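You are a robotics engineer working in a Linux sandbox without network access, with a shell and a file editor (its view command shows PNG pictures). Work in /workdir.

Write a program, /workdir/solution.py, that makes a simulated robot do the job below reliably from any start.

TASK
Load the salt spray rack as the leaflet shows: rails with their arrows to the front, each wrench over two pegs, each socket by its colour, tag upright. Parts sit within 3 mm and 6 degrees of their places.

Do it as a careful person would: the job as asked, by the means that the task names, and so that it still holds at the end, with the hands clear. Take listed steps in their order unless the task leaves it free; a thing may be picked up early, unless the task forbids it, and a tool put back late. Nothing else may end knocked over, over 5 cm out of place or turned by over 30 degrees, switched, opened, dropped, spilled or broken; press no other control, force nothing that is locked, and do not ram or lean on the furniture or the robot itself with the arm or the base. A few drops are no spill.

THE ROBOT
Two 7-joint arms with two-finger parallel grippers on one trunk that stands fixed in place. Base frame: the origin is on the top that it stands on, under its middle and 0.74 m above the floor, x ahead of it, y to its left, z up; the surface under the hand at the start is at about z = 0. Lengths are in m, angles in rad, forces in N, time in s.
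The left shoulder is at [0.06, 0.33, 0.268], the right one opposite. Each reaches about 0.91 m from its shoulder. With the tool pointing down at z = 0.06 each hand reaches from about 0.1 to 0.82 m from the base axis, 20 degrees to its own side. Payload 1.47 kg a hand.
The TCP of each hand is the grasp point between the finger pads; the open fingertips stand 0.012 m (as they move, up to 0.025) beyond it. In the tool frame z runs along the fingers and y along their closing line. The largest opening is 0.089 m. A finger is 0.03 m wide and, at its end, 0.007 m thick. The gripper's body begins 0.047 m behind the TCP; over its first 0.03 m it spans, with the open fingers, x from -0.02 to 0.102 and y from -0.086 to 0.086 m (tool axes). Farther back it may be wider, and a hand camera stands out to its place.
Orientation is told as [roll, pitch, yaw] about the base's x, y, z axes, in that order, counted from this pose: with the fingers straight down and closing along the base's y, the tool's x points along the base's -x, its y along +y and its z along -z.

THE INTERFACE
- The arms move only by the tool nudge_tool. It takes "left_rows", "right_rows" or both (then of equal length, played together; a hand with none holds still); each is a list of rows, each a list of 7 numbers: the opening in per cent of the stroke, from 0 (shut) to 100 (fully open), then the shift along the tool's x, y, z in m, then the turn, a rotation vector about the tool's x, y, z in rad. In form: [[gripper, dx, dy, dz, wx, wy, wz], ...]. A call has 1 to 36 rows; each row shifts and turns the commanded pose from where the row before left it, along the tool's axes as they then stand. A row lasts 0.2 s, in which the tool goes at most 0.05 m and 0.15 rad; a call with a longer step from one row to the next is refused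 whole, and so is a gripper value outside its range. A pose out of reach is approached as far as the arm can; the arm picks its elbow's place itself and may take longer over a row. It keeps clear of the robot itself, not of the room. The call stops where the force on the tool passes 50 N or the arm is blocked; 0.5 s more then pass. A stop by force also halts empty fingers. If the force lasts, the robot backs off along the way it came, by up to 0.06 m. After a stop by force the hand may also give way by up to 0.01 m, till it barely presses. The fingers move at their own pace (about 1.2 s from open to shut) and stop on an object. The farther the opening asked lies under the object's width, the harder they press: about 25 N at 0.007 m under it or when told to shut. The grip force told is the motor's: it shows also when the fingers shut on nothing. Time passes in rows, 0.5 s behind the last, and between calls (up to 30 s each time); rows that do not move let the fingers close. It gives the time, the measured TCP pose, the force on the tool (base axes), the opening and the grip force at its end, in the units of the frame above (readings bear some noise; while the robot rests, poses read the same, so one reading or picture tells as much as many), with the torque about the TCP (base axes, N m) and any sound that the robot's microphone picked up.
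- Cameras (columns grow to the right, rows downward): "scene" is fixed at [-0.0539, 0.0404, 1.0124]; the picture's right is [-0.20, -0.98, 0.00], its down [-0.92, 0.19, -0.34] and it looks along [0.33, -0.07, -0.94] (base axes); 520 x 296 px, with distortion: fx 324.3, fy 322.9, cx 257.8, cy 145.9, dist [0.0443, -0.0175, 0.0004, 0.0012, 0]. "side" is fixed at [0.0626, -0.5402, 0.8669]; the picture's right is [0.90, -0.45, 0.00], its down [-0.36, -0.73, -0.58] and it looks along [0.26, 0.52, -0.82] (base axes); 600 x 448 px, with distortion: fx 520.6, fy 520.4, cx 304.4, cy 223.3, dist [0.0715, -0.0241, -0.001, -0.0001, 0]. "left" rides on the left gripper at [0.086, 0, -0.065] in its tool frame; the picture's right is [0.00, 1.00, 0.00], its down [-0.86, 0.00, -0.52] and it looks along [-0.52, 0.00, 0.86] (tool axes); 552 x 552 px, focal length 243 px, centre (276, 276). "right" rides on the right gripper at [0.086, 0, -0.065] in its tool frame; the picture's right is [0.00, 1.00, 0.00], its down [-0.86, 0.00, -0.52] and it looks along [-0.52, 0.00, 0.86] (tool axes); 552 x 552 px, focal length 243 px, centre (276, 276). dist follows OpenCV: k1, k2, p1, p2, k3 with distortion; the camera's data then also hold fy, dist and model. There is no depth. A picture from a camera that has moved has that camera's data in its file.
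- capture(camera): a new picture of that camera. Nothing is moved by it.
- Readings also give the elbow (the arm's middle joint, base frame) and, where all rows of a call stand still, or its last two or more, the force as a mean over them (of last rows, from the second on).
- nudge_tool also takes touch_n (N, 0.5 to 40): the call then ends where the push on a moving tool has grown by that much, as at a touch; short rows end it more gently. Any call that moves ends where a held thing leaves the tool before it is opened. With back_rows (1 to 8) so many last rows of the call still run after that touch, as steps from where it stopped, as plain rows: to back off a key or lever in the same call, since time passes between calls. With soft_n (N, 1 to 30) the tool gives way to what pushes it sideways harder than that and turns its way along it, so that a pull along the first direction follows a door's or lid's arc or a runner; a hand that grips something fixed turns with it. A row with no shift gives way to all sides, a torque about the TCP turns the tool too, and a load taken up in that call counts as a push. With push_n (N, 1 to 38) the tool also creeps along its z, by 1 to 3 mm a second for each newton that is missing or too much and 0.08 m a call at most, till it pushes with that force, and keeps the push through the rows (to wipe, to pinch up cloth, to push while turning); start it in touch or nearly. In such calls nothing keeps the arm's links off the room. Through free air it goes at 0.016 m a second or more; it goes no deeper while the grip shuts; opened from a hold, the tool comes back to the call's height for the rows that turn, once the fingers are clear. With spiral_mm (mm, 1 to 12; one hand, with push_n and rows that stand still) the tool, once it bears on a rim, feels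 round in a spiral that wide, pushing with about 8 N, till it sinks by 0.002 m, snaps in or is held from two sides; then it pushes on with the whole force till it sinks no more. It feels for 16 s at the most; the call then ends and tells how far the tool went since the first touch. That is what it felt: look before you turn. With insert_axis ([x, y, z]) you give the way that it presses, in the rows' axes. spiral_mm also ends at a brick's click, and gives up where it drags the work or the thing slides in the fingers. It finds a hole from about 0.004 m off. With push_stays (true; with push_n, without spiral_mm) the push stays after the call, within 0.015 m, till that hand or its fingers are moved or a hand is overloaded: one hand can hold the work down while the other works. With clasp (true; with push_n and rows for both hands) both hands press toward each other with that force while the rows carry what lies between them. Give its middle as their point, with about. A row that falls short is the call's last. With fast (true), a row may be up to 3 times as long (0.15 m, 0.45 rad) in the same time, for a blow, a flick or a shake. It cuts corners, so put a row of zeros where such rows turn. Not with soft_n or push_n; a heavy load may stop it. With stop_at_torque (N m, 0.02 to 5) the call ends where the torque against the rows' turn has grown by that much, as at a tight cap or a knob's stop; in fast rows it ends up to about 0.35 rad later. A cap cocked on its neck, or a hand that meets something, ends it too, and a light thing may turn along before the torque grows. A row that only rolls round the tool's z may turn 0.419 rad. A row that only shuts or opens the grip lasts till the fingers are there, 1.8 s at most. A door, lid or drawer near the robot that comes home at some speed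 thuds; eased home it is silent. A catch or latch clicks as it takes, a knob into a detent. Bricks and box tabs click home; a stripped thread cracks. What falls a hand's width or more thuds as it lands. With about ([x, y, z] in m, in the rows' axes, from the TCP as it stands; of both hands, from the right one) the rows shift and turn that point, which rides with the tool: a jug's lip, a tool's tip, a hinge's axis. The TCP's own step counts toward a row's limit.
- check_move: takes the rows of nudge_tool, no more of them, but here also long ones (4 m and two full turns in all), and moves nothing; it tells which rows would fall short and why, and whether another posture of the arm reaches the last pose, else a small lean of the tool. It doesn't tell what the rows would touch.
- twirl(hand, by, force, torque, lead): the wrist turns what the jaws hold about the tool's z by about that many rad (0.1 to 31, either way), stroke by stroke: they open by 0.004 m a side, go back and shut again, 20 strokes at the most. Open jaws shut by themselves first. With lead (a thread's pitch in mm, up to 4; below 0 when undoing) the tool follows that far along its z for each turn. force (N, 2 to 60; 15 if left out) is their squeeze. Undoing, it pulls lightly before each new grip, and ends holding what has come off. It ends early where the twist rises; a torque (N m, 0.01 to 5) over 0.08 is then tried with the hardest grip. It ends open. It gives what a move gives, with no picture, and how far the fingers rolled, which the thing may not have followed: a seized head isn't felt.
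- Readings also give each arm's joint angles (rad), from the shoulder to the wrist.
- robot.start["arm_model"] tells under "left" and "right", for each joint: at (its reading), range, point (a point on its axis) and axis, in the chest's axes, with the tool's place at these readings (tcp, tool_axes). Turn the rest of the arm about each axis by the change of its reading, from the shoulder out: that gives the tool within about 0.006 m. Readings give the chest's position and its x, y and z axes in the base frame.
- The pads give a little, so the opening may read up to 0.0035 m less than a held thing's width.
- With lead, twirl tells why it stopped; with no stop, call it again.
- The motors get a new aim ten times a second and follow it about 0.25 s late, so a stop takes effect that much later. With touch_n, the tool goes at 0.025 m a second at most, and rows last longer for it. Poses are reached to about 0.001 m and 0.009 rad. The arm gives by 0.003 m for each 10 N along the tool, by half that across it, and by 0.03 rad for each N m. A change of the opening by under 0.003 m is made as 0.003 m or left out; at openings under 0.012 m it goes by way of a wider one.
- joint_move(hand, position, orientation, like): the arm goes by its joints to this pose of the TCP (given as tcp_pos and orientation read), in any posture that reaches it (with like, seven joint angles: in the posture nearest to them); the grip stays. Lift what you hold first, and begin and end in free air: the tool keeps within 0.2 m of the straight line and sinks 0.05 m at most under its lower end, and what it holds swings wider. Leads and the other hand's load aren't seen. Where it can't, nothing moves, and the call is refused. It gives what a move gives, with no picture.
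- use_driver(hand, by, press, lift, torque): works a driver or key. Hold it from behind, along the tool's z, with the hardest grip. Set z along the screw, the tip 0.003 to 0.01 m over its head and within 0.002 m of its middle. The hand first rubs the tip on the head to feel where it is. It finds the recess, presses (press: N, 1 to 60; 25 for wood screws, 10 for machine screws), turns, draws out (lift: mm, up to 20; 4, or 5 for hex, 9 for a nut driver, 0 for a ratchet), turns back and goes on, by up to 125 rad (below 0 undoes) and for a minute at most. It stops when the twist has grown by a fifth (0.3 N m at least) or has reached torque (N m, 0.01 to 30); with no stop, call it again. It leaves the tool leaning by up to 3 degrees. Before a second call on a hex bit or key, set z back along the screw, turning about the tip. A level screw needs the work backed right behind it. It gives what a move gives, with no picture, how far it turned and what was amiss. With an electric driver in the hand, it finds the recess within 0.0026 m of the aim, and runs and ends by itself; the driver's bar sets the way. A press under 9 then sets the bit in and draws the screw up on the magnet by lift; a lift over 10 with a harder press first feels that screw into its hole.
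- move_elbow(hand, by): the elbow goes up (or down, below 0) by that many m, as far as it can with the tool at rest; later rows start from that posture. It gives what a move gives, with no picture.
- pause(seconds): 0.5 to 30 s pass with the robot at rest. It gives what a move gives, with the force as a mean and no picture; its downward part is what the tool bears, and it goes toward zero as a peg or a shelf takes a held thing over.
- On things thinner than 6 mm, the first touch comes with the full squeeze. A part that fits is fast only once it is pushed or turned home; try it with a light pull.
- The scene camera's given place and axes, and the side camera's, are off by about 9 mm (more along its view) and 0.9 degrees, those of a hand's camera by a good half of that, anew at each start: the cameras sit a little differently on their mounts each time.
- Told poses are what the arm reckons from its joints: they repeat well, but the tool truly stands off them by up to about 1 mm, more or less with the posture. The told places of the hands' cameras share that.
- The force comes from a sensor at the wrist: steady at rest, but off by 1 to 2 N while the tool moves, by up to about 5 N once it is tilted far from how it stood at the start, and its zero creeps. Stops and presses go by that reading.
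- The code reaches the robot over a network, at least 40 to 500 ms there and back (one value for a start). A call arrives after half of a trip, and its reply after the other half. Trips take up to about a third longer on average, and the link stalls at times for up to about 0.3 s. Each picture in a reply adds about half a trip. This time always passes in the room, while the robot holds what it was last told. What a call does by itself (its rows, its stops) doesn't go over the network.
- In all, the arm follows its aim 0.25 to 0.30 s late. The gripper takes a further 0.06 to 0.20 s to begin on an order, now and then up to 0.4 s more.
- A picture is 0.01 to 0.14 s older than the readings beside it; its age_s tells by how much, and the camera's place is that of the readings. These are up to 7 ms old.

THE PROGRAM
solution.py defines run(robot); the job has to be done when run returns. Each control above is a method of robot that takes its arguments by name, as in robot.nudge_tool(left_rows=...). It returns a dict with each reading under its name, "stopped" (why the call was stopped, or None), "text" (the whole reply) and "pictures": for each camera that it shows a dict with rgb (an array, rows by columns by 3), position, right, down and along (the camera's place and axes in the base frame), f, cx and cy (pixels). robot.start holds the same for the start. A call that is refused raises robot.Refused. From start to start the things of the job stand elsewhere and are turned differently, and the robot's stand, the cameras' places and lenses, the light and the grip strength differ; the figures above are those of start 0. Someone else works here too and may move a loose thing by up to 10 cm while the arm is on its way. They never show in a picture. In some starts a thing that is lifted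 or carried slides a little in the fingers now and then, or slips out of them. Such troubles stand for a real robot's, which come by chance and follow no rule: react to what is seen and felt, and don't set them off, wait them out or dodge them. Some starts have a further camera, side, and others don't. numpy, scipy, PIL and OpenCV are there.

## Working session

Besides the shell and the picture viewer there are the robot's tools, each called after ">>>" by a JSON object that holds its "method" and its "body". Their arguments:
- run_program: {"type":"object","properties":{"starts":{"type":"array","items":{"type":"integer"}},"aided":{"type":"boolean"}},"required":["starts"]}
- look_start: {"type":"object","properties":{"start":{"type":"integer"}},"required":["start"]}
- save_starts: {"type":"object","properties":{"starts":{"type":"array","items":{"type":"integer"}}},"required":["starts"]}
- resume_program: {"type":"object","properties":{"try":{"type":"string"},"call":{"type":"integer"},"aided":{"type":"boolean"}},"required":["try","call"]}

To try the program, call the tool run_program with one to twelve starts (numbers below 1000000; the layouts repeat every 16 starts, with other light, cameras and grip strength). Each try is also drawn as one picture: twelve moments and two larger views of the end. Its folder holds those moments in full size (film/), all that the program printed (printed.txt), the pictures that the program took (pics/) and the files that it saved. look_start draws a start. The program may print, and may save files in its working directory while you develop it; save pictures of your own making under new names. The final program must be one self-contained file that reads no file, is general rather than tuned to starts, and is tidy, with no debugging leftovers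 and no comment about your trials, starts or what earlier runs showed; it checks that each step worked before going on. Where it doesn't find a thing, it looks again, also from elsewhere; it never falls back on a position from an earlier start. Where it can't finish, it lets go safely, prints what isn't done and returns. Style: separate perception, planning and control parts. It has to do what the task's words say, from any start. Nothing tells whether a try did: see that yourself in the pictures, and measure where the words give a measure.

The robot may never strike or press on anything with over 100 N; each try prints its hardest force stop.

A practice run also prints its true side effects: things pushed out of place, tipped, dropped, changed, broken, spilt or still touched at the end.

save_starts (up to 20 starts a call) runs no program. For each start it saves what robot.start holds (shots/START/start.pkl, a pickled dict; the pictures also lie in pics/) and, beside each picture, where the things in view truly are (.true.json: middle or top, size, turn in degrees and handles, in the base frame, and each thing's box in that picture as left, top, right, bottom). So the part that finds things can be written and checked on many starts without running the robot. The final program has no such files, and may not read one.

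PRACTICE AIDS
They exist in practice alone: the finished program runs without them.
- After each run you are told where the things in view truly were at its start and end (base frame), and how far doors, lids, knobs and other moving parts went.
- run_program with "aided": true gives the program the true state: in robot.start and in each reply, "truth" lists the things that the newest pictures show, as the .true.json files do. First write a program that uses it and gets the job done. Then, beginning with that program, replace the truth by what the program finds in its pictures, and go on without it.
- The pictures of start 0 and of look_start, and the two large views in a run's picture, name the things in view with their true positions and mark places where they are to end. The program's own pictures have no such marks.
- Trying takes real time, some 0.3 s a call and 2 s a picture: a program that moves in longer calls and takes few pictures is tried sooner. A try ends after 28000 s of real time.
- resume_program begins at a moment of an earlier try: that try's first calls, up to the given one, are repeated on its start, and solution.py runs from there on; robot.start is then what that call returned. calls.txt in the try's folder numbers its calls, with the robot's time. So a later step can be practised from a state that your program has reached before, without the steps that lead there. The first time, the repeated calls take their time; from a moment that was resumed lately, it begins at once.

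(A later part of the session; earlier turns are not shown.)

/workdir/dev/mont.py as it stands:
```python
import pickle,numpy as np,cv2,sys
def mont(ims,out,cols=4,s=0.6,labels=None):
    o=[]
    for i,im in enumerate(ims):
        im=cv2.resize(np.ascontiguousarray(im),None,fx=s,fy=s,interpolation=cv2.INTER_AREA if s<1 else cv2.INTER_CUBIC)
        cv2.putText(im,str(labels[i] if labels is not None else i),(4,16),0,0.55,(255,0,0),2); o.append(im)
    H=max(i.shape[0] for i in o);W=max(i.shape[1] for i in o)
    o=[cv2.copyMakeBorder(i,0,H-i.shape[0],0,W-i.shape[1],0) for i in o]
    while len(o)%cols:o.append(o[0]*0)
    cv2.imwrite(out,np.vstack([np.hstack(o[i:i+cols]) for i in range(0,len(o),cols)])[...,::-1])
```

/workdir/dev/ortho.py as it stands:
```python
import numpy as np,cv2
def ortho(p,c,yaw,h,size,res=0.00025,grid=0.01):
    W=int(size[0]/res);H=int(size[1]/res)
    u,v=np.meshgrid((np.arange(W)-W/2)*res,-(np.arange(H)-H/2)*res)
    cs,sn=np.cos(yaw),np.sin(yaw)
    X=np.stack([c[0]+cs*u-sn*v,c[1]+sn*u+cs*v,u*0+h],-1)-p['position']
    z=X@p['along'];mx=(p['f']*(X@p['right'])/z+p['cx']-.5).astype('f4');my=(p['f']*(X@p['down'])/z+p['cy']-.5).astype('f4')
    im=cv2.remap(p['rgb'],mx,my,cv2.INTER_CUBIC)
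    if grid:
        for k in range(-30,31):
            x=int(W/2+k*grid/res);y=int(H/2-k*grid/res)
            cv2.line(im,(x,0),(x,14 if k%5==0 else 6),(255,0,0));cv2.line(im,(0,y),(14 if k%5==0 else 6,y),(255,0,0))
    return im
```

View /workdir/start0/pics/000_side.png

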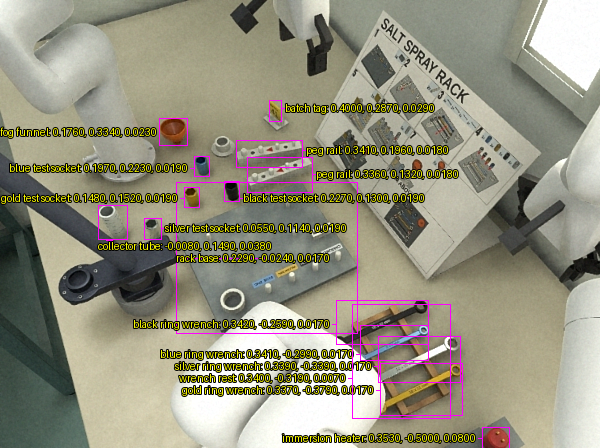

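View /workdir/v/scenes0.png

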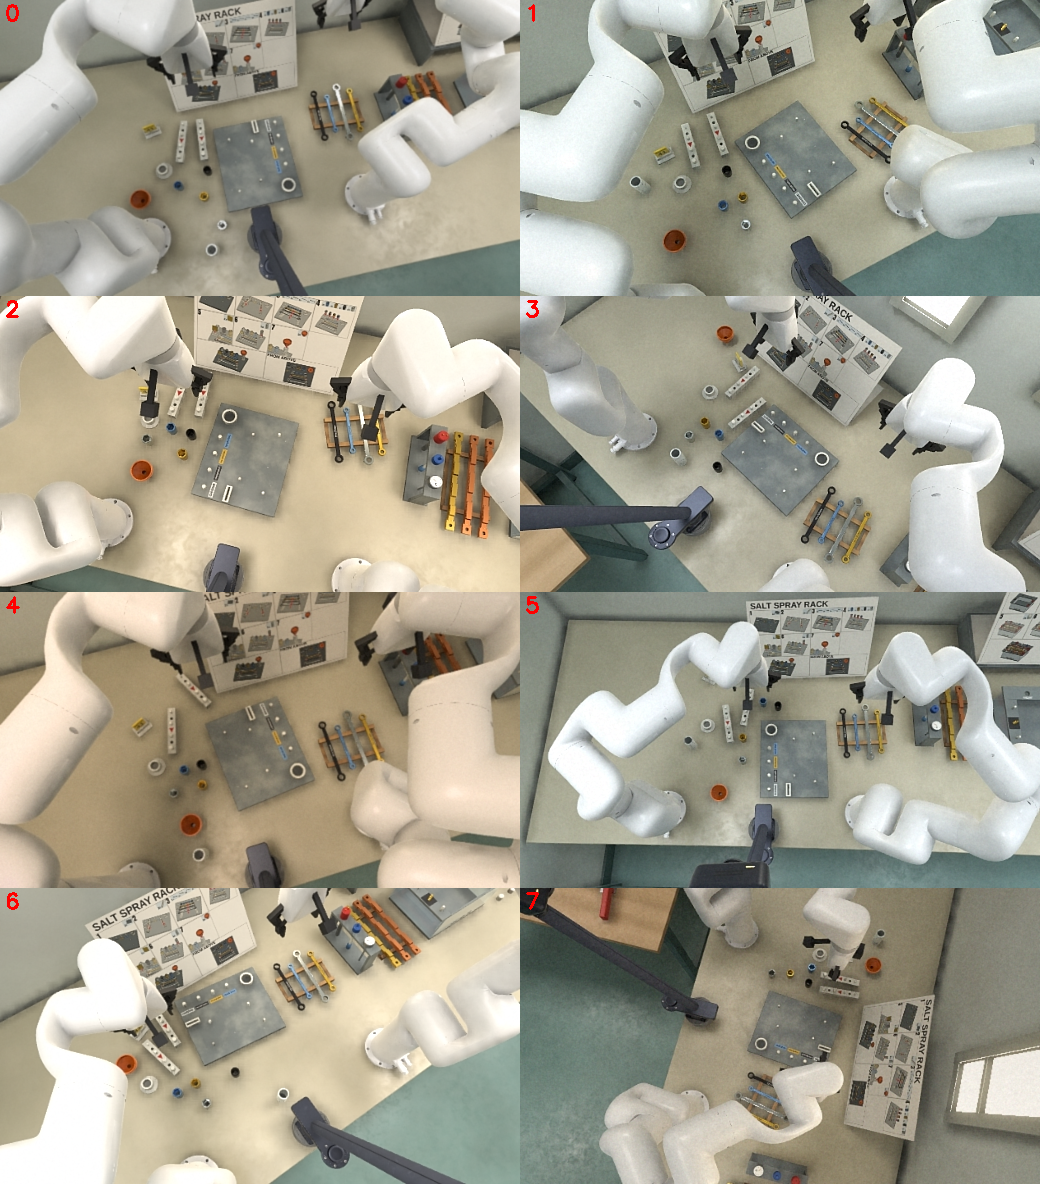

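```bash
cd /workdir/dev; cat > /tmp/a.py <<'E'
import pickle,sys; sys.path.insert(0,'/workdir/dev')
from mont import mont
P=pickle.load(open('/workdir/runs/009_start0/P.pkl','rb'))
mont([P[i]['rgb'] for i in (6,7,0,3,8,15,18,20,21)],'/workdir/v/a.png',3,0.8)
E
python3 /tmp/a.py; cat m_leaf.py | head -60
```

```text
from meas import *
from ortho import ortho
P=pickle.load(open('/workdir/runs/003_start3/P.pkl','rb'))
for p in P: p['side']='left'
par=pickle.load(open('par_all.pkl','rb')); par={k:v for k,v in par.items() if k[0]!='v'}
par.update(ex=521,ey=73,ea=-90,Ew=420,Ez0=2.5,Ey1=184,Ez1=265)
def leaf(q,s):
    w=q['Ew']/2; s.outline([(-w,0,q['Ez0']),(w,0,q['Ez0']),(w,q['Ey1'],q['Ez1']),(-w,q['Ey1'],q['Ez1'])]); s.solid([(-1,100,0),(1,100,0),(1,101,0),(-1,101,0)],[(-1,100,1),(1,100,1),(1,101,1),(-1,101,1)])
objs=[(leaf,lambda q,i:flat_pose(q['ex']*MM,q['ey']*MM,0,q['ea']*DEG),list(range(14)))]
d=solve(P,objs,par,['ex','ey','ea','Ew','Ez0','Ey1','Ez1'],[8,6,4,3,2],rowmax=310)
T=objs[0][1](par,0); p=P[0]; C=campose(p)@p6([par['lc%d'%k] for k in range(6)])
u,v=np.meshgrid(np.arange(-230,230,.8),np.arange(340,-20,-.8)); L=np.hypot(par['Ey1'],par['Ez1']-par['Ez0']); print(L)
X=np.stack([u,v/L*par['Ey1'],par['Ez0']+v/L*(par['Ez1']-par['Ez0'])],-1).reshape(-1,3)*MM
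uv=proj(p,C,apply(T,X)).reshape(*u.shape,2).astype('f4'); a=cv2.remap(p['rgb'],uv[...,0],uv[...,1],cv2.INTER_CUBIC)
def cor(p,par,s):
    C=campose(p)@p6([par[s+'c%d'%k] for k in range(6)]); q=dict(p); q.update(position=C[:3,3],right=C[:3,0],down=C[:3,1],along=C[:3,2]); return q
Q=pickle.load(open('/workdir/runs/009_start0/P.pkl','rb')); pw=pickle.load(open('par_wr.pkl','rb'))
b=ortho(cor(Q[15],pw,'r'),(0.3395,-0.3185),np.radians(-92.3),0.014,(0.225,0.225),0.0005)
c=ortho(cor(Q[4],pw,'r'),(0,0),np.radians(-90),0.0,(0.225,0.225),0.0005)
cv2.imwrite('/workdir/v/a.png',np.hstack([a[:450],b,c])[...,::-1])
mont([pickle.load(open('/workdir/shots/%d/start.pkl'%s,'rb'))['pictures']['side']['rgb'] for s in (1,4,13)],'/workdir/v/b.png',3,0.9)
```

View /workdir/v/a.png

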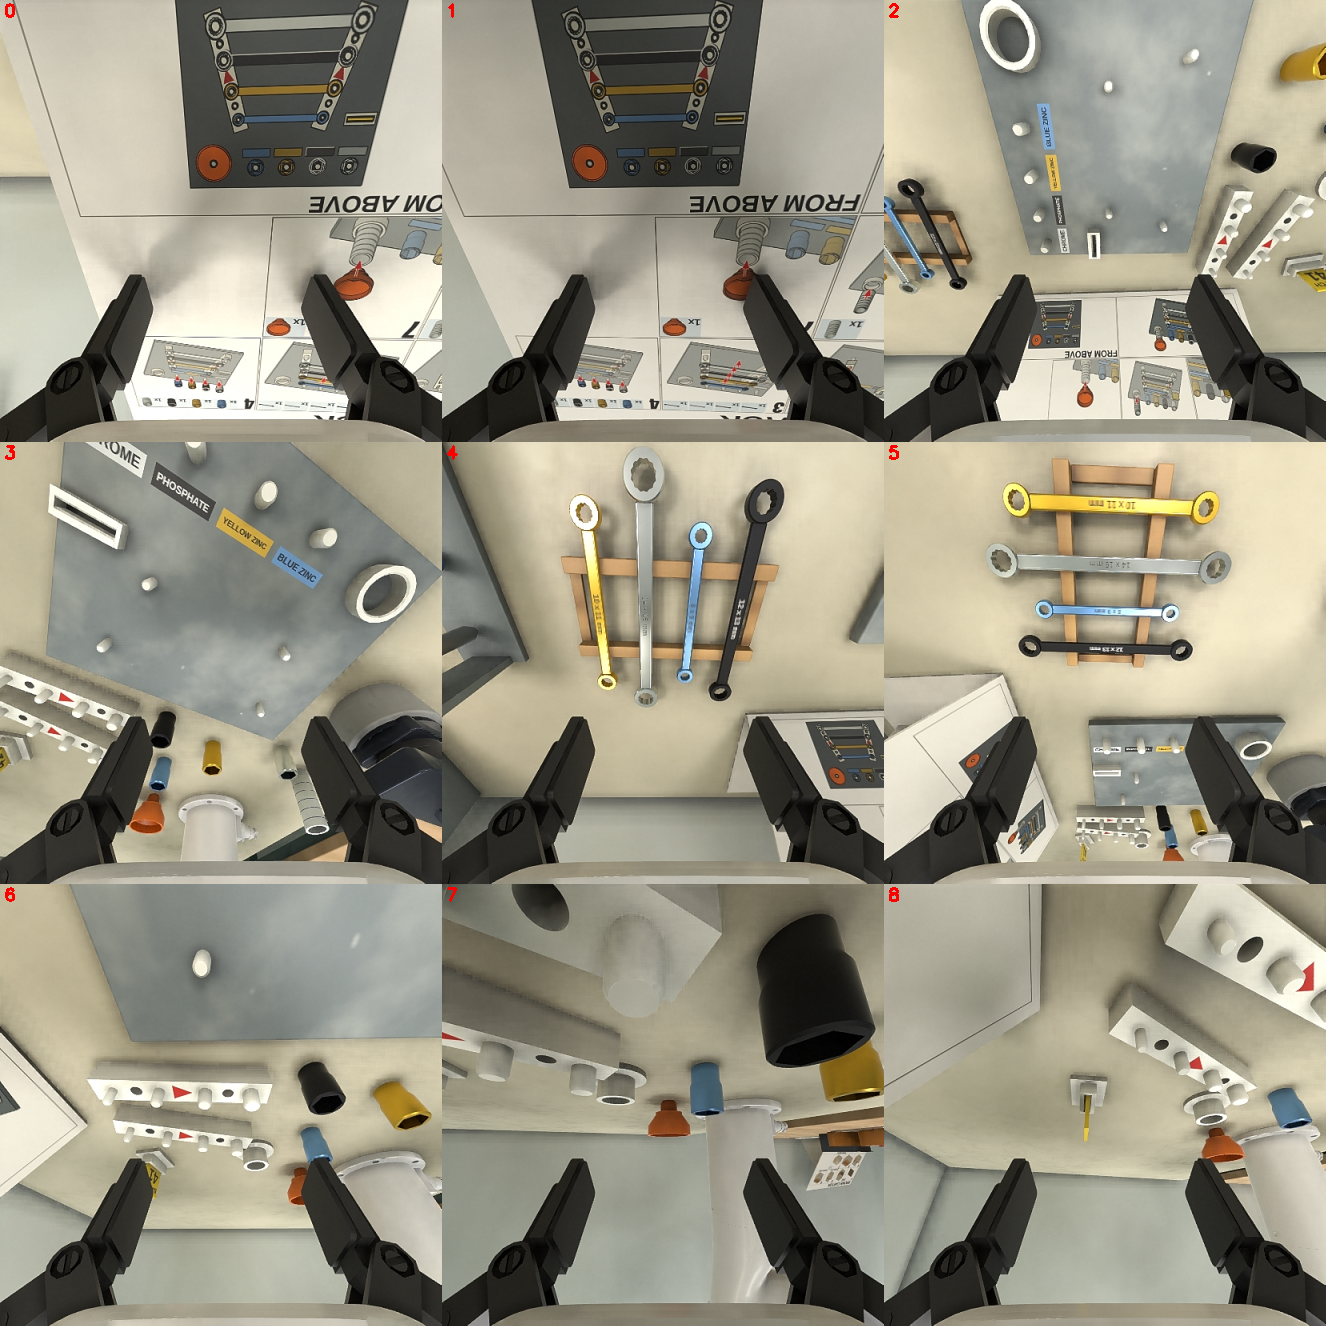

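```bash
cd /workdir; cat > solution.py <<'E'
import pickle, time
import cv2
import numpy as np
from scipy.spatial.transform import Rotation
MM=1e-3; DEG=np.pi/180
def turn(rotvec): return cv2.Rodrigues(np.asarray(rotvec, float))[0]
def rotvec(rotation): return Rotation.from_matrix(rotation[:3, :3]).as_rotvec()
def pose(position=(0, 0, 0), rotation=None):
    matrix = np.eye(4); matrix[:3, 3] = position
    if rotation is not None: matrix[:3, :3] = rotation[:3, :3]
    return matrix
def inverse(matrix): return pose(-matrix[:3, :3].T @ matrix[:3, 3], matrix[:3, :3].T)
def unit(v): v=np.asarray(v,float); return v/(np.linalg.norm(v,axis=-1,keepdims=True)+1e-12)
def wrap(a): return (a+np.pi)%(2*np.pi)-np.pi
def yaw_of(m): return np.arctan2(m[1,0],m[0,0])
DOWN=np.diag([-1.,1,-1])
def tool_pose(p,yaw,lean=(0,0,0)): return pose(p,turn(lean)@turn((0,0,yaw))@DOWN)
def between(a,b,t):
    return pose(a[:3,3]+t*(b[:3,3]-a[:3,3]),a[:3,:3]@turn(t*rotvec(inverse(a)@b)))
V=[]
class Arm:
    def __init__(s,robot,side):
        s.robot,s.side=robot,side; s.sign=1 if side=='left' else -1
        s.shoulder=np.array([0.06,0.33*s.sign,0.268]); s.opening=100; s.read(robot.start); s.aim=s.tool
    def read(s,r):
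        s.r=r; s.tool=pose(r[s.side+'_tcp_pos'],Rotation.from_euler('xyz',r[s.side+'_orientation']).as_matrix()@DOWN)
        s.q=np.array(r[s.side+'_joint angles'])
    def follow(s,path,step=0.04,**kw):
        rows=[];a=s.aim
        for b in path:
            d=inverse(a)@b; n=int(max(1,np.ceil(np.linalg.norm(d[:3,3])/step),np.ceil(np.linalg.norm(rotvec(d))/0.14)))
            ps=[between(a,b,t) for t in np.linspace(0,1,n+1)]
            for u,v in zip(ps,ps[1:]):
                d=inverse(u)@v; rows.append([s.opening,*map(float,d[:3,3]),*map(float,rotvec(d))])
            a=b
        rows+=[[s.opening,0,0,0,0,0,0]]*2
        t=time.time()
        for i in range(0,len(rows),36):
            s.read(s.robot.nudge_tool(**{s.side+'_rows':rows[i:i+36]},**kw))
            if s.r['stopped']: print('STOP',s.r['stopped']); break
        print(s.side,len(rows),'err',((s.tool-a)[:3,3]*1000).round(1),(rotvec(inverse(a)@s.tool)*1000).round(0),'q',s.q.round(2),'elbow',s.r[s.side+'_elbow'],'rt %.1f'%(time.time()-t))
        s.aim=s.tool if s.r['stopped'] or np.linalg.norm((s.tool-a)[:3,3])>0.003 else between(a,s.tool,0.5)
    def az(s,p): return np.arctan2(p[1]-s.shoulder[1],p[0]-s.shoulder[0])
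    def travel(s,p,yaw):
        p=np.array(p,float); p0=s.aim[:3,3]
        t0=wrap(yaw_of(s.aim[:3,:3]@DOWN)-s.az(p0)-np.pi); t1=wrap(yaw-s.az(p)-np.pi)
        n=int(max(1,np.ceil(np.linalg.norm(p-p0)/0.037),np.ceil(abs(t1-t0+s.az(p)-s.az(p0))/0.125)))
        rad=lambda q:np.linalg.norm((q-s.shoulder)[:2]); rm=min(rad(p),rad(p0),0.27); path=[]
        for t in np.linspace(0,1,n+1)[1:]:
            q=p0+t*(p-p0); q[:2]=s.shoulder[:2]+(q-s.shoulder)[:2]*max(1,rm/rad(q))
            path.append(tool_pose(q,s.az(q)+np.pi+t0+t*(t1-t0)))
        s.follow(path,0.049)
    def reset(s,p,yaw):
        az=s.az(p); like=[-s.sign*az,-0.4,0,2.1,0,1.45,s.sign*wrap(yaw-az-np.pi)]
        try:
            s.read(s.robot.joint_move(hand=s.side,position=list(map(float,p)),orientation=[0,0,float(wrap(yaw))],like=list(map(float,like)))); s.aim=tool_pose(p,yaw)
            print('reset',np.round(like,2),s.q.round(2),s.r['stopped'])
        except s.robot.Refused as e: print('refused',e)
    def look(s,tag=''):
        c=s.robot.capture(camera=s.side); p=dict(c['pictures'][s.side]); p.update(side=s.side,tool=s.tool,gap=s.r[s.side+'_finger_gap'],tag=tag,q=s.q,truth=c.get('truth')); V.append(p)
        return c.get('truth') or []
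def run(robot):
    L,R=Arm(robot,'left'),Arm(robot,'right'); T=list(robot.start['truth'])
    for A in (R,L):
        print(A.side,A.tool[:3,3],A.q)
        p=A.tool[:3,3].copy(); p[2]=max(p[2],0.33); d=(p-A.shoulder)[:2]; p[:2]=A.shoulder[:2]+d*min(1,0.45/np.linalg.norm(d))
        A.follow([pose(p,A.tool)])
    R.follow([pose((0.36,-0.33,0.36),R.aim)]); L.follow([pose((0.36,0.15,0.36),L.aim)])
    R.reset((0.36,-0.36,0.36),-60*DEG); L.reset((0.36,0.15,0.36),30*DEG)
    for x,y,a in ((0.36,-0.12,15),(0.42,0.16,45),(0.38,0.32,90),(0.32,0.40,180),(0.28,0.08,180),(0.13,0.08,150)):
        if y==-0.12: R.travel((0.30,-0.55,0.33),-90*DEG)
        L.travel((x,y,0.31),a*DEG); T+=L.look('survey')
    b=[t for t in T if t['name']=='rack base'][0]['centre']
    def calib(A):
        az=A.az(b)
        for k,(tw,z) in enumerate(((100,0.15),(0,0.19),(-110,0.15))[::A.sign]):
            yaw=az+np.pi+tw*DEG; p=np.array([b[0]+0.035*np.cos(yaw),b[1]+0.035*np.sin(yaw),z]); p[0]=min(p[0],0.38)
            if k==0: A.travel((p[0],p[1],0.25),yaw)
            A.travel(p,yaw); A.look('calib')
        A.travel(A.aim[:3,3]+(0,0,0.15),yaw)
    calib(L); L.travel((0.30,0.52,0.33),90*DEG)
    L.read(robot.move_elbow(hand='left',by=0.3)); print('elbow',L.q.round(2),L.r['left_elbow'],L.r['stopped'],((L.tool-L.aim)[:3,3]*1000).round(1))
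    for x,y,a in ((0.38,-0.36,-80),(0.32,-0.28,180)):
        R.travel((x,y,0.31),a*DEG); R.look('survey')
    calib(R)
    R.read(robot.move_elbow(hand='right',by=0.3)); print('elbow',R.q.round(2),R.r['right_elbow'],R.r['stopped'],((R.tool-R.aim)[:3,3]*1000).round(1))
    pickle.dump(V,open('V.pkl','wb'))
E
python3 - <<'E'
import pickle,numpy as np
for s in list(range(20))+[35,51,1003,100003]:
    d=pickle.load(open(f'/workdir/shots/{s}/start.pkl','rb'))
    print(s,d['left_tcp_pos'],np.round(d['left_orientation'],2),np.round(d['left_joint angles'],1),d['right_tcp_pos'],np.round(d['right_orientation'],2),np.round(d['right_joint angles'],1))
E
```

```text
0 [0.3786, 0.0988, 0.3306] [-0.  0.  0.] [ 1.  -0.3 -0.3  2.  -0.1  1.4 -2.4] [0.5497, -0.3294, 0.2159] [0. 0. 0.] [-1.2  1.2  1.8  1.9 -1.1  1.7 -2.4]
1 [0.4624, 0.0152, 0.3234] [0. 0. 0.] [ 0.5  0.1  0.2  1.6 -0.   1.4 -2.5] [0.3974, -0.3513, 0.322] [0. 0. 0.] [-1.  -0.7  0.7  2.2  0.4  1.5  2.7]
2 [0.351, 0.174, 0.343] [0. 0. 0.] [ 0.9 -0.5 -0.3  2.2 -0.2  1.5 -2.5] [0.4096, -0.2146, 0.3144] [-0.  0.  0.] [ 1.4 -0.6 -0.8  2.1 -0.4  1.5 -2.4]
3 [0.452, 0.1007, 0.2583] [-0. -0.  0.] [ 0.5 -0.1  0.1  2.   0.   1.2 -2.6] [0.4796, -0.2806, 0.2448] [-0. -0.  0.] [ 1.4 -0.4 -1.1  2.2 -0.4  1.2 -2.7]
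4 [0.4635, -0.0003, 0.3336] [ 0. -0.  0.] [ 0.5  0.2  0.2  1.6 -0.   1.4 -2.4] [0.3714, -0.3765, 0.3288] [0. 0. 0.] [-0.8 -0.7  0.5  2.3  0.3  1.5  2.7]
5 [0.3897, 0.0366, 0.3042] [0. 0. 0.] [ 0.6 -0.1  0.2  2.   0.   1.3 -2.4] [0.3421, -0.3119, 0.3485] [0. 0. 0.] [ 1.1 -0.9 -0.6  2.2 -0.5  1.7 -2.5]
6 [0.4169, 0.2012, 0.2492] [0. 0. 0.] [ 0.7 -0.3 -0.3  2.3 -0.1  1.2 -2.7] [0.4118, -0.2112, 0.3169] [0. 0. 0.] [ 1.4 -0.6 -0.8  2.1 -0.4  1.5 -2.4]
7 [0.4117, 0.212, 0.2641] [0. 0. 0.] [ 0.7 -0.4 -0.3  2.3 -0.1  1.2 -2.7] [0.4361, -0.1561, 0.2428] [0. 0. 0.] [ 1.5 -0.3 -0.9  2.2 -0.3  1.2 -2.5]
8 [0.384, 0.0763, 0.3016] [0. 0. 0.] [ 0.8 -0.2 -0.1  2.1 -0.   1.3 -2.4] [0.4212, -0.2739, 0.3131] [0. 0. 0.] [ 1.5 -0.8 -0.9  2.1 -0.6  1.6 -2.4]
9 [0.37, 0.1281, 0.3294] [0. 0. 0.] [ 1.1 -0.4 -0.4  2.1 -0.2  1.4 -2.4] [0.4408, -0.3081, 0.2486] [0. 0. 0.] [ 1.3 -0.6 -1.   2.3 -0.5  1.3 -2.6]
10 [0.4005, 0.4471, 0.3411] [0. 0. 0.] [-0.8 -0.4  0.3  2.1  0.1  1.4  2.7] [0.4619, -0.0235, 0.3238] [-0.  0.  0.] [ 0.4  0.1  0.2  1.7 -0.   1.4 -2.5]
11 [0.4303, 0.1701, 0.288] [0. 0. 0.] [ 0.7 -0.3 -0.2  2.1 -0.1  1.3 -2.7] [0.392, -0.2466, 0.3207] [ 0. -0. -0.] [ 1.3 -0.7 -0.7  2.2 -0.5  1.5 -2.4]
12 [0.3693, 0.1298, 0.3458] [0. 0. 0.] [ 1.1 -0.4 -0.4  2.1 -0.2  1.5 -2.4] [0.4279, -0.1753, 0.2612] [-0.  0.  0.] [ 1.4 -0.4 -0.9  2.2 -0.4  1.3 -2.4]
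13 [0.4582, -0.0627, 0.2536] [0. 0. 0.] [ 0.7  0.3  0.1  1.6 -0.   1.3 -2.3] [0.0896, -0.7298, 0.3195] [-0.  0.  0.] [-1.4 -0.3 -0.   2.1 -0.   1.4  1.7]
14 [0.4086, 0.2184, 0.2788] [0. 0. 0.] [ 0.7 -0.4 -0.3  2.3 -0.1  1.3 -2.7] [0.427, -0.178, 0.2816] [0. 0. 0.] [ 1.4 -0.5 -0.9  2.2 -0.4  1.3 -2.4]
15 [0.3724, 0.121, 0.3047] [0. 0. 0.] [ 1.1 -0.4 -0.4  2.2 -0.1  1.3 -2.4] [0.3673, -0.1366, 0.305] [0. 0. 0.] [ 1.  -0.4 -0.3  2.2 -0.1  1.3 -2.4]
16 [0.3823, 0.084, 0.334] [0. 0. 0.] [ 0.8 -0.3 -0.1  2.  -0.   1.4 -2.5] [0.5499, -0.3299, 0.2161] [0. 0. 0.] [-1.3  0.4  1.4  2.  -0.4  1.2 -2.8]
17 [0.4581, 0.0666, 0.2554] [0. 0. 0.] [ 0.5  0.   0.1  2.  -0.   1.2 -2.6] [0.4165, -0.4324, 0.3299] [0. 0. 0.] [-1.1 -0.5  0.6  2.1  0.3  1.4  2.6]
18 [0.3703, 0.1287, 0.3218] [-0.  0.  0.] [ 1.1 -0.4 -0.4  2.1 -0.2  1.4 -2.4] [0.3662, -0.1401, 0.311] [0. 0. 0.] [ 1.1 -0.5 -0.4  2.2 -0.2  1.4 -2.4]
19 [0.3801, 0.0937, 0.2988] [0. 0. 0.] [ 0.8 -0.3 -0.1  2.1 -0.   1.3 -2.5] [0.3035, -0.6484, 0.298] [ 0.  0. -0.] [-1.3 -0.3  0.4  2.1  0.1  1.3  2.1]
35 [0.5276, 0.0834, 0.3467] [-0.  0.  0.] [ 0.2  0.2  0.4  1.5 -0.1  1.5 -2.6] [0.3884, -0.251, 0.3141] [0. 0. 0.] [ 1.3 -0.7 -0.7  2.2 -0.5  1.5 -2.4]
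51 [0.3766, 0.1063, 0.3193] [0. 0. 0.] [ 0.8 -0.3 -0.1  2.1 -0.   1.4 -2.5] [0.3848, -0.2571, 0.347] [-0. -0.  0.] [ 1.3 -0.7 -0.7  2.1 -0.5  1.6 -2.4]
1003 [0.3665, 0.1379, 0.3168] [0. 0. 0.] [ 1.1 -0.4 -0.4  2.2 -0.2  1.4 -2.4] [0.5378, -0.3222, 0.2429] [ 0. -0. -0.] [ 1.7 -0.5 -1.5  2.  -0.5  1.3 -2.7]
100003 [0.4575, 0.0707, 0.2645] [ 0. -0.  0.] [ 0.5 -0.   0.1  1.9  0.   1.2 -2.6] [0.4132, -0.2081, 0.2683] [0. 0. 0.] [ 1.4 -0.6 -0.9  2.3 -0.4  1.3 -2.4]
```

```bash
cd /workdir; python3 - <<'E'
s=open('solution.py').read()
s=s.replace("p[2]=max(p[2],0.33)","p[2]=0.36").replace("min(1,0.45/","min(1,0.42/")
s=s.replace("""    R.follow([pose((0.36,-0.33,0.36),R.aim)]); L.follow([pose((0.36,0.15,0.36),L.aim)])
    R.reset((0.36,-0.36,0.36),-60*DEG); L.reset((0.36,0.15,0.36),30*DEG)
""","""    R.reset((0.32,-0.52,0.36),-90*DEG); L.reset((0.36,0.10,0.36),15*DEG)
""").replace("        if y==-0.12: R.travel((0.30,-0.55,0.33),-90*DEG)\n","")
open('solution.py','w').write(s)
E
```

```text
(no output)
```

>>> {"method": "run_program", "body": {"starts": [0,10,13], "aided": true}}

```text
start 0: the program ran to its end; ended at 79 s after 39 calls; force stops 0; side effects: none; picture: runs/010_start0/film.png
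truly, at the start (base frame, m): rack base middle [0.229, -0.024, 0.017], turned -179.0 degrees; peg rail middle [0.336, 0.132, 0.018], turned -92.0 degrees; peg rail middle [0.341, 0.196, 0.018], turned -104.0 degrees; silver ring wrench middle [0.339, -0.339, 0.017], turned -2.0 degrees; silver test socket middle [0.055, 0.114, 0.019], turned -63.0 degrees; black ring wrench middle [0.342, -0.259, 0.017], turned -2.0 degrees; black test socket middle [0.227, 0.13, 0.019], turned -79.0 degrees; gold ring wrench middle [0.337, -0.379, 0.017], turned -2.0 degrees; gold test socket middle [0.148, 0.152, 0.019], turned -110.0 degrees; blue ring wrench middle [0.341, -0.299, 0.017], turned -2.0 degrees; blue test socket middle [0.197, 0.223, 0.019], turned -86.0 degrees; collector tube middle [-0.008, 0.149, 0.038], turned 13.0 degrees; fog funnel middle [0.176, 0.334, 0.023], turned -152.0 degrees; batch tag middle [0.4, 0.287, 0.029], turned -77.0 degrees; immersion heater middle [0.353, -0.5, 0.08], turned -90.0 degrees; wrench rest middle [0.34, -0.319, 0.007], turned -92.0 degrees
truly, at the end (base frame, m): rack base middle [0.229, -0.024, 0.017], turned -179.0 degrees; peg rail middle [0.336, 0.132, 0.018], turned -92.0 degrees; peg rail middle [0.341, 0.196, 0.018], turned -104.0 degrees; silver ring wrench middle [0.339, -0.339, 0.017], turned -2.0 degrees; silver test socket middle [0.055, 0.114, 0.019], turned -63.0 degrees; black ring wrench middle [0.342, -0.259, 0.017], turned -2.0 degrees; black test socket middle [0.227, 0.13, 0.019], turned -79.0 degrees; gold ring wrench middle [0.337, -0.379, 0.017], turned -2.0 degrees; gold test socket middle [0.148, 0.152, 0.019], turned -110.0 degrees; blue ring wrench middle [0.341, -0.299, 0.017], turned -2.0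 degrees; blue test socket middle [0.197, 0.223, 0.019], turned -86.0 degrees; collector tube middle [-0.008, 0.149, 0.038], turned 13.0 degrees; fog funnel middle [0.176, 0.334, 0.023], turned -152.0 degrees; batch tag middle [0.4, 0.287, 0.029], turned -77.0 degrees; leaflet middle [0.557, -0.006, 0.133], turned -88.0 degrees; tag holder middle [0.4, 0.287, 0.009], turned -77.0 degrees
w [0.1281, 0.238, 0.543] rt 2.7
left 10 err [-0.2 -0.5 -0.5] [ 2. -1.  1.] q [ 0.57 -0.28 -0.11  2.09 -0.03  1.32 -1.89] elbow [0.038, 0.351, 0.564] rt 2.9
left 9 err [ 0.2  0.1 -0.1] [5. 0. 2.] q [ 0.33 -0.56 -0.23  2.31 -0.13  1.38 -1.41] elbow [-0.044, 0.378, 0.5431] rt 2.8
left 15 err [ 0.3 -0.3 -0.3] [-5. -2. -2.] q [-0.14 -0.73 -0.09  2.42 -0.05  1.45 -0.2 ] elbow [-0.095, 0.3119, 0.5211] rt 3.8
left 11 err [ 0.  -0.4 -0.3] [ 2. -5.  2.] q [ 0.08 -0.62  0.58  2.26  0.32  1.44  0.52] elbow [-0.0761, 0.312, 0.5321] rt 3.2
left 7 err [ 0.  -0.  -0.8] [ 0.  4. -4.] q [ 0.43 -0.96  0.53  2.42  0.43  1.6   0.26] elbow [-0.1451, 0.3948, 0.474] rt 2.3
left 12 err [-0.3 -0.3 -1. ] [-2.  3.  2.] q [-0.16 -0.7   1.11  2.2   0.63  1.36  1.3 ] elbow [-0.1019, 0.2562, 0.506] rt 3.0
left 5 err [-0.5  0.1 -0.3] [ 2. -2.  2.] q [-0.25 -0.67  1.35  2.37  0.76  1.1   1.25] elbow [-0.096, 0.238, 0.5039] rt 1.5
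left 16 err [-0.1 -0.1  0.5] [-2.  2.  0.] q [ 0.21 -0.52  0.84  2.48  0.44  1.07 -0.36] elbow [-0.0601, 0.315, 0.5402] rt 3.7
left 18 err [ 0.5 -0.1  0.2] [-7.  0. -5.] q [ 0.41 -0.13  0.63  2.39  0.09  0.86 -2.07] elbow [0.0531, 0.3002, 0.5641] rt 4.4
left 7 err [-0.4 -0.1 -0.5] [ 2.  2. -4.] q [ 0.38 -0.3   0.57  2.09  0.17  1.31 -2.15] elbow [0.007, 0.3211, 0.561] rt 2.2
left 19 err [1.4 0.3 0.3] [ 0. -2.  4.] q [-0.3  -0.61 -0.27  2.27 -0.16  1.46 -2.07] elbow [-0.0662, 0.3059, 0.537] rt 3.7
elbow [-0.3  -0.61 -0.27  2.27 -0.16  1.46 -2.07] [-0.0662, 0.3059, 0.537] None [ 0.8 -0.1  0.1]
right 7 err [-0.3  0.5 -0.1] [ 2.  4. -0.] q [-0.41 -0.56  0.24  2.3   0.13  1.39 -1.98] elbow [-0.0379, -0.2729, 0.543] rt 1.8
right 16 err [-0.4 -0.2 -0.6] [-5.  2. -2.] q [-0.74 -0.97  0.57  2.4   0.46  1.61 -0.36] elbow [-0.0812, -0.1639, 0.4709] rt 4.0
right 11 err [0.1 0.  0.1] [ 3. -0. -4.] q [-0.52 -1.35  0.99  2.24  1.02  1.85  1.09] elbow [-0.1619, -0.1539, 0.3611] rt 3.2
right 5 err [ 0.5 -0.1  0.5] [2. 0. 3.] q [-0.4  -1.32  1.23  2.43  1.15  1.6   1.12] elbow [-0.1779, -0.1751, 0.357] rt 2.0
right 18 err [-0.7 -0.3  0.6] [-0. -2. -2.] q [-0.14 -1.01  0.99  2.55  0.81  1.39 -0.71] elbow [-0.165, -0.2538, 0.4481] rt 5.1
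right 16 err [0.3 0.3 0.1] [-0.  4.  3.] q [-0.05 -0.48  0.99  2.53  0.5   0.95 -2.23] elbow [-0.0469, -0.2811, 0.5411] rt 3.7
right 7 err [-0.2  0.2  0.2] [ 3. -2.  2.] q [-0.02 -0.62  0.76  2.21  0.41  1.42 -2.24] elbow [-0.079, -0.2911, 0.529] rt 2.4
elbow [ 0.51 -0.45  0.38  2.23  0.16  1.34 -1.99] [-0.0219, -0.3539, 0.553] None [-0.3 -0.2 -0.3]

start 10: the program ran to its end; ended at 77 s after 39 calls; force stops 0; side effects: none; picture: runs/010_start10/film.png
truly, at the start (base frame, m): rack base middle [0.293, 0.09, 0.017], turned -90.0 degrees; peg rail middle [0.4, 0.291, 0.018], turned -99.0 degrees; peg rail middle [0.471, 0.346, 0.018], turned -85.0 degrees; silver ring wrench middle [0.321, -0.183, 0.017], turned 8.0 degrees; silver test socket middle [0.139, 0.235, 0.019], turned 122.0 degrees; black ring wrench middle [0.311, -0.103, 0.017], turned 8.0 degrees; black test socket middle [0.285, 0.291, 0.019], turned -73.0 degrees; gold ring wrench middle [0.327, -0.222, 0.017], turned 8.0 degrees; gold test socket middle [0.222, 0.302, 0.019], turned 34.0 degrees; blue ring wrench middle [0.316, -0.143, 0.017], turned 8.0 degrees; blue test socket middle [0.265, 0.357, 0.019], turned -89.0 degrees; collector tube middle [0.338, 0.51, 0.038], turned 160.0 degrees; fog funnel middle [0.155, 0.467, 0.023], turned -14.0 degrees; batch tag middle [0.452, 0.43, 0.029], turned -92.0 degrees; leaflet middle [0.584, 0.081, 0.133], turned -90.0 degrees; tag holder middle [0.452, 0.43, 0.009], turned -92.0 degrees
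truly, at the end (base frame, m): rack base middle [0.293, 0.09, 0.017], turned -90.0 degrees; peg rail middle [0.4, 0.291, 0.018], turned -99.0 degrees; peg rail middle [0.471, 0.346, 0.018], turned -85.0 degrees; silver ring wrench middle [0.321, -0.183, 0.017], turned 8.0 degrees; silver test socket middle [0.139, 0.235, 0.019], turned 122.0 degrees; black ring wrench middle [0.311, -0.103, 0.017], turned 8.0 degrees; black test socket middle [0.285, 0.291, 0.019], turned -73.0 degrees; gold ring wrench middle [0.327, -0.222, 0.017], turned 8.0 degrees; gold test socket middle [0.222, 0.302, 0.019], turned 34.0 degrees; blue ring wrench middle [0.316, -0.143, 0.017], turned 8.0 degrees; blue test socket middle [0.265, 0.357, 0.019], turned -89.0 degrees; collector tube middle [0.338, 0.51, 0.038], turned 160.0 degrees; fog funnel middle [0.155, 0.467, 0.023], turned -14.0 degrees; batch tag middle [0.452, 0.43, 0.029], turned -92.0 degrees; leaflet middle [0.584, 0.081, 0.133], turned -90.0 degrees; funnel holder middle [0.31, 0.415, 0.012], turned -90.0 degrees
-1.87] elbow [0.1301, 0.2391, 0.5432] rt 3.1
left 10 err [-0.6  0.1  0.6] [-2. -2.  2.] q [ 0.61 -0.28 -0.14  2.09 -0.04  1.33 -1.88] elbow [0.0391, 0.3539, 0.564] rt 2.5
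left 9 err [-0.6  0.  -0.3] [ 0.  5. -3.] q [ 0.32 -0.56 -0.23  2.31 -0.12  1.39 -1.41] elbow [-0.0442, 0.377, 0.5429] rt 2.6
left 15 err [ 0.4 -0.1  0.1] [2. 5. 3.] q [-0.15 -0.74 -0.08  2.42 -0.05  1.45 -0.2 ] elbow [-0.097, 0.3109, 0.5199] rt 3.8
left 11 err [-0.3 -0.4  0. ] [ 3. -0. -2.] q [ 0.08 -0.62  0.58  2.26  0.33  1.43  0.52] elbow [-0.0768, 0.311, 0.5321] rt 3.3
left 7 err [0.3 0.8 0.1] [-7. -0.  4.] q [ 0.43 -0.96  0.53  2.42  0.43  1.61  0.24] elbow [-0.1451, 0.3949, 0.4742] rt 2.2
left 14 err [0.9 0.5 0.4] [ 1. -2.  3.] q [-0.22 -0.78  0.87  2.37  0.58  1.38  1.3 ] elbow [-0.1091, 0.252, 0.501] rt 2.9
left 5 err [-0.5  1.2 -0.2] [-1.  5. -4.] q [-0.25 -0.71  1.09  2.56  0.71  1.08  1.28] elbow [-0.0971, 0.242, 0.5049] rt 1.6
left 16 err [-0.3 -0.3  1. ] [-0.  2.  2.] q [ 0.18 -0.67  0.57  2.65  0.38  1.11 -0.33] elbow [-0.0891, 0.328, 0.5261] rt 3.3
left 18 err [ 1.  -0.3  0.9] [-4.  3. -0.] q [ 0.45 -0.31  0.25  2.58  0.1   0.87 -2.09] elbow [0.0181, 0.3362, 0.563] rt 5.2
left 7 err [-0.4  0.8  0.4] [ 3. -2. -0.] q [ 0.43 -0.46  0.22  2.26  0.1   1.33 -2.12] elbow [-0.0231, 0.3548, 0.5531] rt 2.1
left 14 err [-0.7 -0.3  0.4] [ 0.  0. -2.] q [-0.15 -0.65 -0.37  2.27 -0.22  1.48 -2.  ] elbow [-0.0789, 0.3282, 0.531] rt 2.6
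elbow [-0.35 -0.61 -0.23  2.28 -0.13  1.46 -2.09] [-0.0628, 0.2978, 0.5372] None [-0.3 -0.5 -0. ]
right 7 err [0.  0.1 0.1] [-0. -2. -2.] q [-0.4  -0.56  0.24  2.3   0.13  1.39 -1.97] elbow [-0.0379, -0.275, 0.5441] rt 1.9
right 16 err [ 0.  -0.2 -0.1] [2. 2. 2.] q [-0.75 -0.97  0.57  2.4   0.47  1.62 -0.37] elbow [-0.079, -0.1621, 0.4709] rt 3.5
right 13 err [-0.5 -0.   0.1] [-4. -7.  0.] q [-0.77 -0.97  1.36  1.83  0.94  1.6   1.33] elbow [-0.0729, -0.1289, 0.444] rt 2.6
right 5 err [ 0.5 -0.5 -0.1] [-0.  7.  0.] q [-0.76 -0.94  1.58  2.    0.98  1.32  1.32] elbow [-0.0748, -0.1288, 0.441] rt 1.3
right 18 err [-0.2 -0.9 -0.5] [3. 0. 2.] q [-0.51 -0.48  1.44  2.17  0.54  1.1  -0.42] elbow [-0.0279, -0.222, 0.5311] rt 3.4
right 16 err [-0.1 -0.1  0.6] [0. 0. 1.] q [-1.12 -0.3   2.05  2.08  0.33  0.94 -2.06] elbow [0.054, -0.21, 0.5398] rt 3.7
right 7 err [-0.4 -0.   0.4] [0. 0. 1.] q [-0.93 -0.08  1.88  1.8   0.08  1.32 -1.88] elbow [0.076, -0.268, 0.559] rt 2.2
elbow [-0.93 -0.08  1.88  1.8   0.08  1.32 -1.88] [0.076, -0.268, 0.559] None [-0.2 -0.1  0.1]

start 13: the program ran to its end; ended at 72 s after 39 calls; force stops 0; side effects: none; picture: runs/010_start13/film.png
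truly, at the start (base frame, m): rack base middle [0.363, -0.152, 0.017], turned 91.0 degrees; peg rail middle [0.401, 0.022, 0.018], turned -91.0 degrees; peg rail middle [0.417, 0.094, 0.018], turned -79.0 degrees; silver ring wrench middle [0.253, -0.433, 0.017], turned 8.0 degrees; silver test socket middle [0.198, 0.094, 0.019], turned -72.0 degrees; black ring wrench middle [0.241, -0.354, 0.017], turned 8.0 degrees; black test socket middle [0.281, 0.042, 0.019], turned -52.0 degrees; gold ring wrench middle [0.259, -0.473, 0.017], turned 8.0 degrees; gold test socket middle [0.198, -0.064, 0.019], turned -62.0 degrees; blue ring wrench middle [0.247, -0.394, 0.017], turned 8.0 degrees; blue test socket middle [0.215, 0.035, 0.019], turned -84.0 degrees; collector tube middle [0.035, 0.195, 0.038], turned -128.0 degrees; fog funnel middle [0.27, 0.237, 0.023], turned -139.0 degrees; batch tag middle [0.426, 0.209, 0.029], turned -71.0 degrees; leaflet middle [0.607, -0.135, 0.133], turned -88.0 degrees; stem thermometer middle [0.287, -0.6, 0.069], turned -90.0 degrees
truly, at the end (base frame, m): rack base middle [0.363, -0.152, 0.017], turned 91.0 degrees; peg rail middle [0.401, 0.022, 0.018], turned -91.0 degrees; peg rail middle [0.417, 0.094, 0.018], turned -79.0 degrees; silver ring wrench middle [0.253, -0.433, 0.017], turned 8.0 degrees; silver test socket middle [0.198, 0.094, 0.019], turned -72.0 degrees; black ring wrench middle [0.241, -0.354, 0.017], turned 8.0 degrees; black test socket middle [0.281, 0.042, 0.019], turned -52.0 degrees; gold ring wrench middle [0.259, -0.473, 0.017], turned 8.0 degrees; gold test socket middle [0.198, -0.064, 0.019], turned -62.0 degrees; blue ring wrench middle [0.247, -0.394, 0.017], turned 8.0 degrees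; blue test socket middle [0.215, 0.035, 0.019], turned -84.0 degrees; collector tube middle [0.035, 0.195, 0.038], turned -128.0 degrees; fog funnel middle [0.27, 0.237, 0.023], turned -139.0 degrees; batch tag middle [0.426, 0.209, 0.029], turned -71.0 degrees; leaflet middle [0.607, -0.135, 0.133], turned -88.0 degrees; wrench rest middle [0.25, -0.413, 0.007], turned -82.0 degrees
39 -1.88] elbow [0.1279, 0.2392, 0.5431] rt 2.2
left 10 err [0.1 0.6 0.2] [-5. -4.  0.] q [ 0.56 -0.27 -0.11  2.09 -0.04  1.33 -1.89] elbow [0.0388, 0.3499, 0.5639] rt 2.2
left 9 err [ 0.1  0.3 -0.1] [-0.  4.  3.] q [ 0.34 -0.56 -0.24  2.3  -0.12  1.39 -1.42] elbow [-0.0429, 0.3791, 0.543] rt 2.8
left 15 err [-0.2 -0.2 -0.1] [-2.  0. -2.] q [-0.14 -0.73 -0.08  2.42 -0.06  1.45 -0.2 ] elbow [-0.096, 0.3119, 0.5208] rt 3.3
left 11 err [-0.1 -0.5 -0.3] [ 3. -3. -2.] q [ 0.08 -0.62  0.58  2.26  0.32  1.43  0.52] elbow [-0.0761, 0.312, 0.5322] rt 3.4
left 7 err [ 0.3  0.8 -0.4] [-3. -2. -0.] q [ 0.43 -0.95  0.53  2.42  0.43  1.6   0.25] elbow [-0.144, 0.3949, 0.475] rt 2.0
left 13 err [ 0.7 -0.1  0.7] [-3.  4.  3.] q [-1.23 -0.64  1.96  1.49  0.59  1.4   1.44] elbow [0.042, 0.133, 0.49] rt 3.4
left 5 err [-0.4 -0.7  0.6] [-3.  4.  3.] q [-1.23 -0.73  2.05  1.66  0.69  1.18  1.38] elbow [0.033, 0.1129, 0.47] rt 1.5
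left 16 err [0.4 0.3 0. ] [-2.  2. -8.] q [-1.32 -0.38  2.22  1.83  0.34  1.09 -0.23] elbow [0.0663, 0.186, 0.528] rt 3.9
left 18 err [-0.4  0.  -0.2] [-2.  5. -5.] q [-1.72 -0.47  2.62  1.71  0.27  1.04 -2.13] elbow [0.112, 0.1632, 0.5088] rt 3.5
left 7 err [ 0.   0.2 -0.2] [2. 2. 4.] q [-1.71 -0.38  2.56  1.4   0.21  1.42 -2.09] elbow [0.11, 0.1859, 0.524] rt 2.0
left 21 err [0.6 0.2 1.1] [ 2. -4. -2.] q [-2.52  1.01  2.4   2.22 -0.63  1.74 -1.53] elbow [-0.104, 0.4921, 0.4559] rt 4.4
elbow [-2.97  0.74  2.58  2.26 -0.37  1.54 -1.83] [-0.098, 0.3849, 0.5139] None [ 0.7 -0.4  0.6]
right 7 err [-0.3  0.2 -0.7] [ 3. -2. -0.] q [-0.4  -0.56  0.24  2.3   0.12  1.39 -1.96] elbow [-0.0379, -0.2749, 0.5438] rt 1.7
right 16 err [-0.2  0.2 -0.4] [-0. -3. -4.] q [-0.74 -0.96  0.57  2.4   0.46  1.62 -0.37] elbow [-0.08, -0.1638, 0.472] rt 2.6
right 14 err [ 0.8 -0.2  0.1] [2. 0. 3.] q [-0.93 -1.16  1.03  2.25  0.91  1.68  1.19] elbow [-0.0579, -0.096, 0.4102] rt 3.0
right 5 err [-0.3 -0.2  0.3] [2. 0. 3.] q [-0.87 -1.16  1.25  2.44  1.07  1.45  1.18] elbow [-0.0691, -0.0972, 0.4008] rt 1.2
right 18 err [ 0.4  0.6 -0.3] [-3. -2.  1.] q [-0.55 -0.86  0.94  2.56  0.69  1.26 -0.6 ] elbow [-0.0891, -0.1888, 0.4839] rt 4.3
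right 16 err [0.3 0.2 0.6] [-0.  3.  1.] q [-0.36 -0.39  0.79  2.56  0.36  0.91 -2.12] elbow [0.0001, -0.267, 0.5531] rt 3.5
right 7 err [-0.2  0.1  1. ] [-3. -0.  1.] q [-0.36 -0.56  0.63  2.23  0.33  1.38 -2.15] elbow [-0.04, -0.2591, 0.5391] rt 2.6
elbow [ 0.14 -0.44  0.25  2.25  0.11  1.33 -1.94] [-0.0211, -0.328, 0.5551] None [-0.2  0.2  0.1]
```

```bash
ls /workdir/runs
```

```text
002_start1
003_start3
004_start3
006_start3
007_start3
008_start3
009_start0
010_start0
010_start10
010_start13
```

```bash
cd /workdir/dev; cat > sv.py <<'E'
import pickle,sys; sys.path.insert(0,'/workdir/dev')
from mont import mont
P=pickle.load(open('/workdir/runs/%s/V.pkl'%sys.argv[1],'rb'))
mont([p['rgb'][:450] for p in P],'/workdir/v/a.png',4,0.7)
E
python3 sv.py 010_start0; head -8 ../runs/010_start13/printed.txt;  head -8 ../runs/010_start0/printed.txt
```

```text
right [ 0.0896 -0.7298  0.3195] [-1.45  -0.267 -0.04   2.056 -0.01   1.353  1.651]
right 4 err [-0.1  0.4 -0.1] [0. 0. 0.] q [-1.44 -0.26 -0.04  1.93 -0.01  1.47  1.65] elbow [0.054, -0.3061, 0.565] rt 1.7
left [ 0.4582 -0.0627  0.2536] [ 0.698  0.291  0.094  1.599 -0.028  1.253 -2.344]
left 7 err [-0.1 -0.4 -0.6] [0. 0. 0.] q [ 0.67 -0.19  0.1   1.87  0.02  1.46 -2.38] elbow [0.0529, 0.329, 0.5658] rt 1.7
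reset [-0.63 -0.4   0.    2.1   0.    1.45 -2.2 ] [-0.58 -0.52 -0.04  2.15 -0.02  1.51 -2.18] None
reset [ 0.65 -0.4   0.    2.1   0.    1.45 -2.23] [ 0.73 -0.34 -0.06  2.   -0.02  1.47 -2.2 ] None
left 9 err [-0.2 -0.7  0.3] [ 2. -0. -0.] q [ 0.87  0.22  0.13  1.54 -0.03  1.39 -1.88] elbow [0.1279, 0.2392, 0.5431] rt 2.2
left 10 err [0.1 0.6 0.2] [-5. -4.  0.] q [ 0.56 -0.27 -0.11  2.09 -0.04  1.33 -1.89] elbow [0.0388, 0.3499, 0.5639] rt 2.2
right [ 0.5497 -0.3294  0.2159] [-1.213  1.18   1.831  1.888 -1.115  1.677 -2.391]
right 7 err [-0.4  0.1 -0.4] [ 2. -0. -0.] q [-1.32  1.03  2.14  1.79 -0.88  1.92 -2.39] elbow [0.162, -0.5479, 0.443] rt 1.9
left [0.3786 0.0988 0.3306] [ 1.004 -0.307 -0.318  2.042 -0.096  1.391 -2.426]
left 3 err [ 0.  -0.1  0.1] [0. 0. 0.] q [ 1.   -0.3  -0.31  1.95 -0.09  1.47 -2.43] elbow [0.053, 0.371, 0.5631] rt 1.6
reset [-0.63 -0.4   0.    2.1   0.    1.45 -2.2 ] [-0.58 -0.52 -0.04  2.14 -0.02  1.52 -2.18] None
reset [ 0.65 -0.4   0.    2.1   0.    1.45 -2.23] [ 0.74 -0.34 -0.07  2.   -0.02  1.48 -2.2 ] None
left 9 err [-0.4  0.2 -0.2] [-4.  2. -0.] q [ 0.87  0.22  0.13  1.54 -0.03  1.39 -1.88] elbow [0.1281, 0.238, 0.543] rt 2.7
left 10 err [-0.2 -0.5 -0.5] [ 2. -1.  1.] q [ 0.57 -0.28 -0.11  2.09 -0.03  1.32 -1.89] elbow [0.038, 0.351, 0.564] rt 2.9
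```

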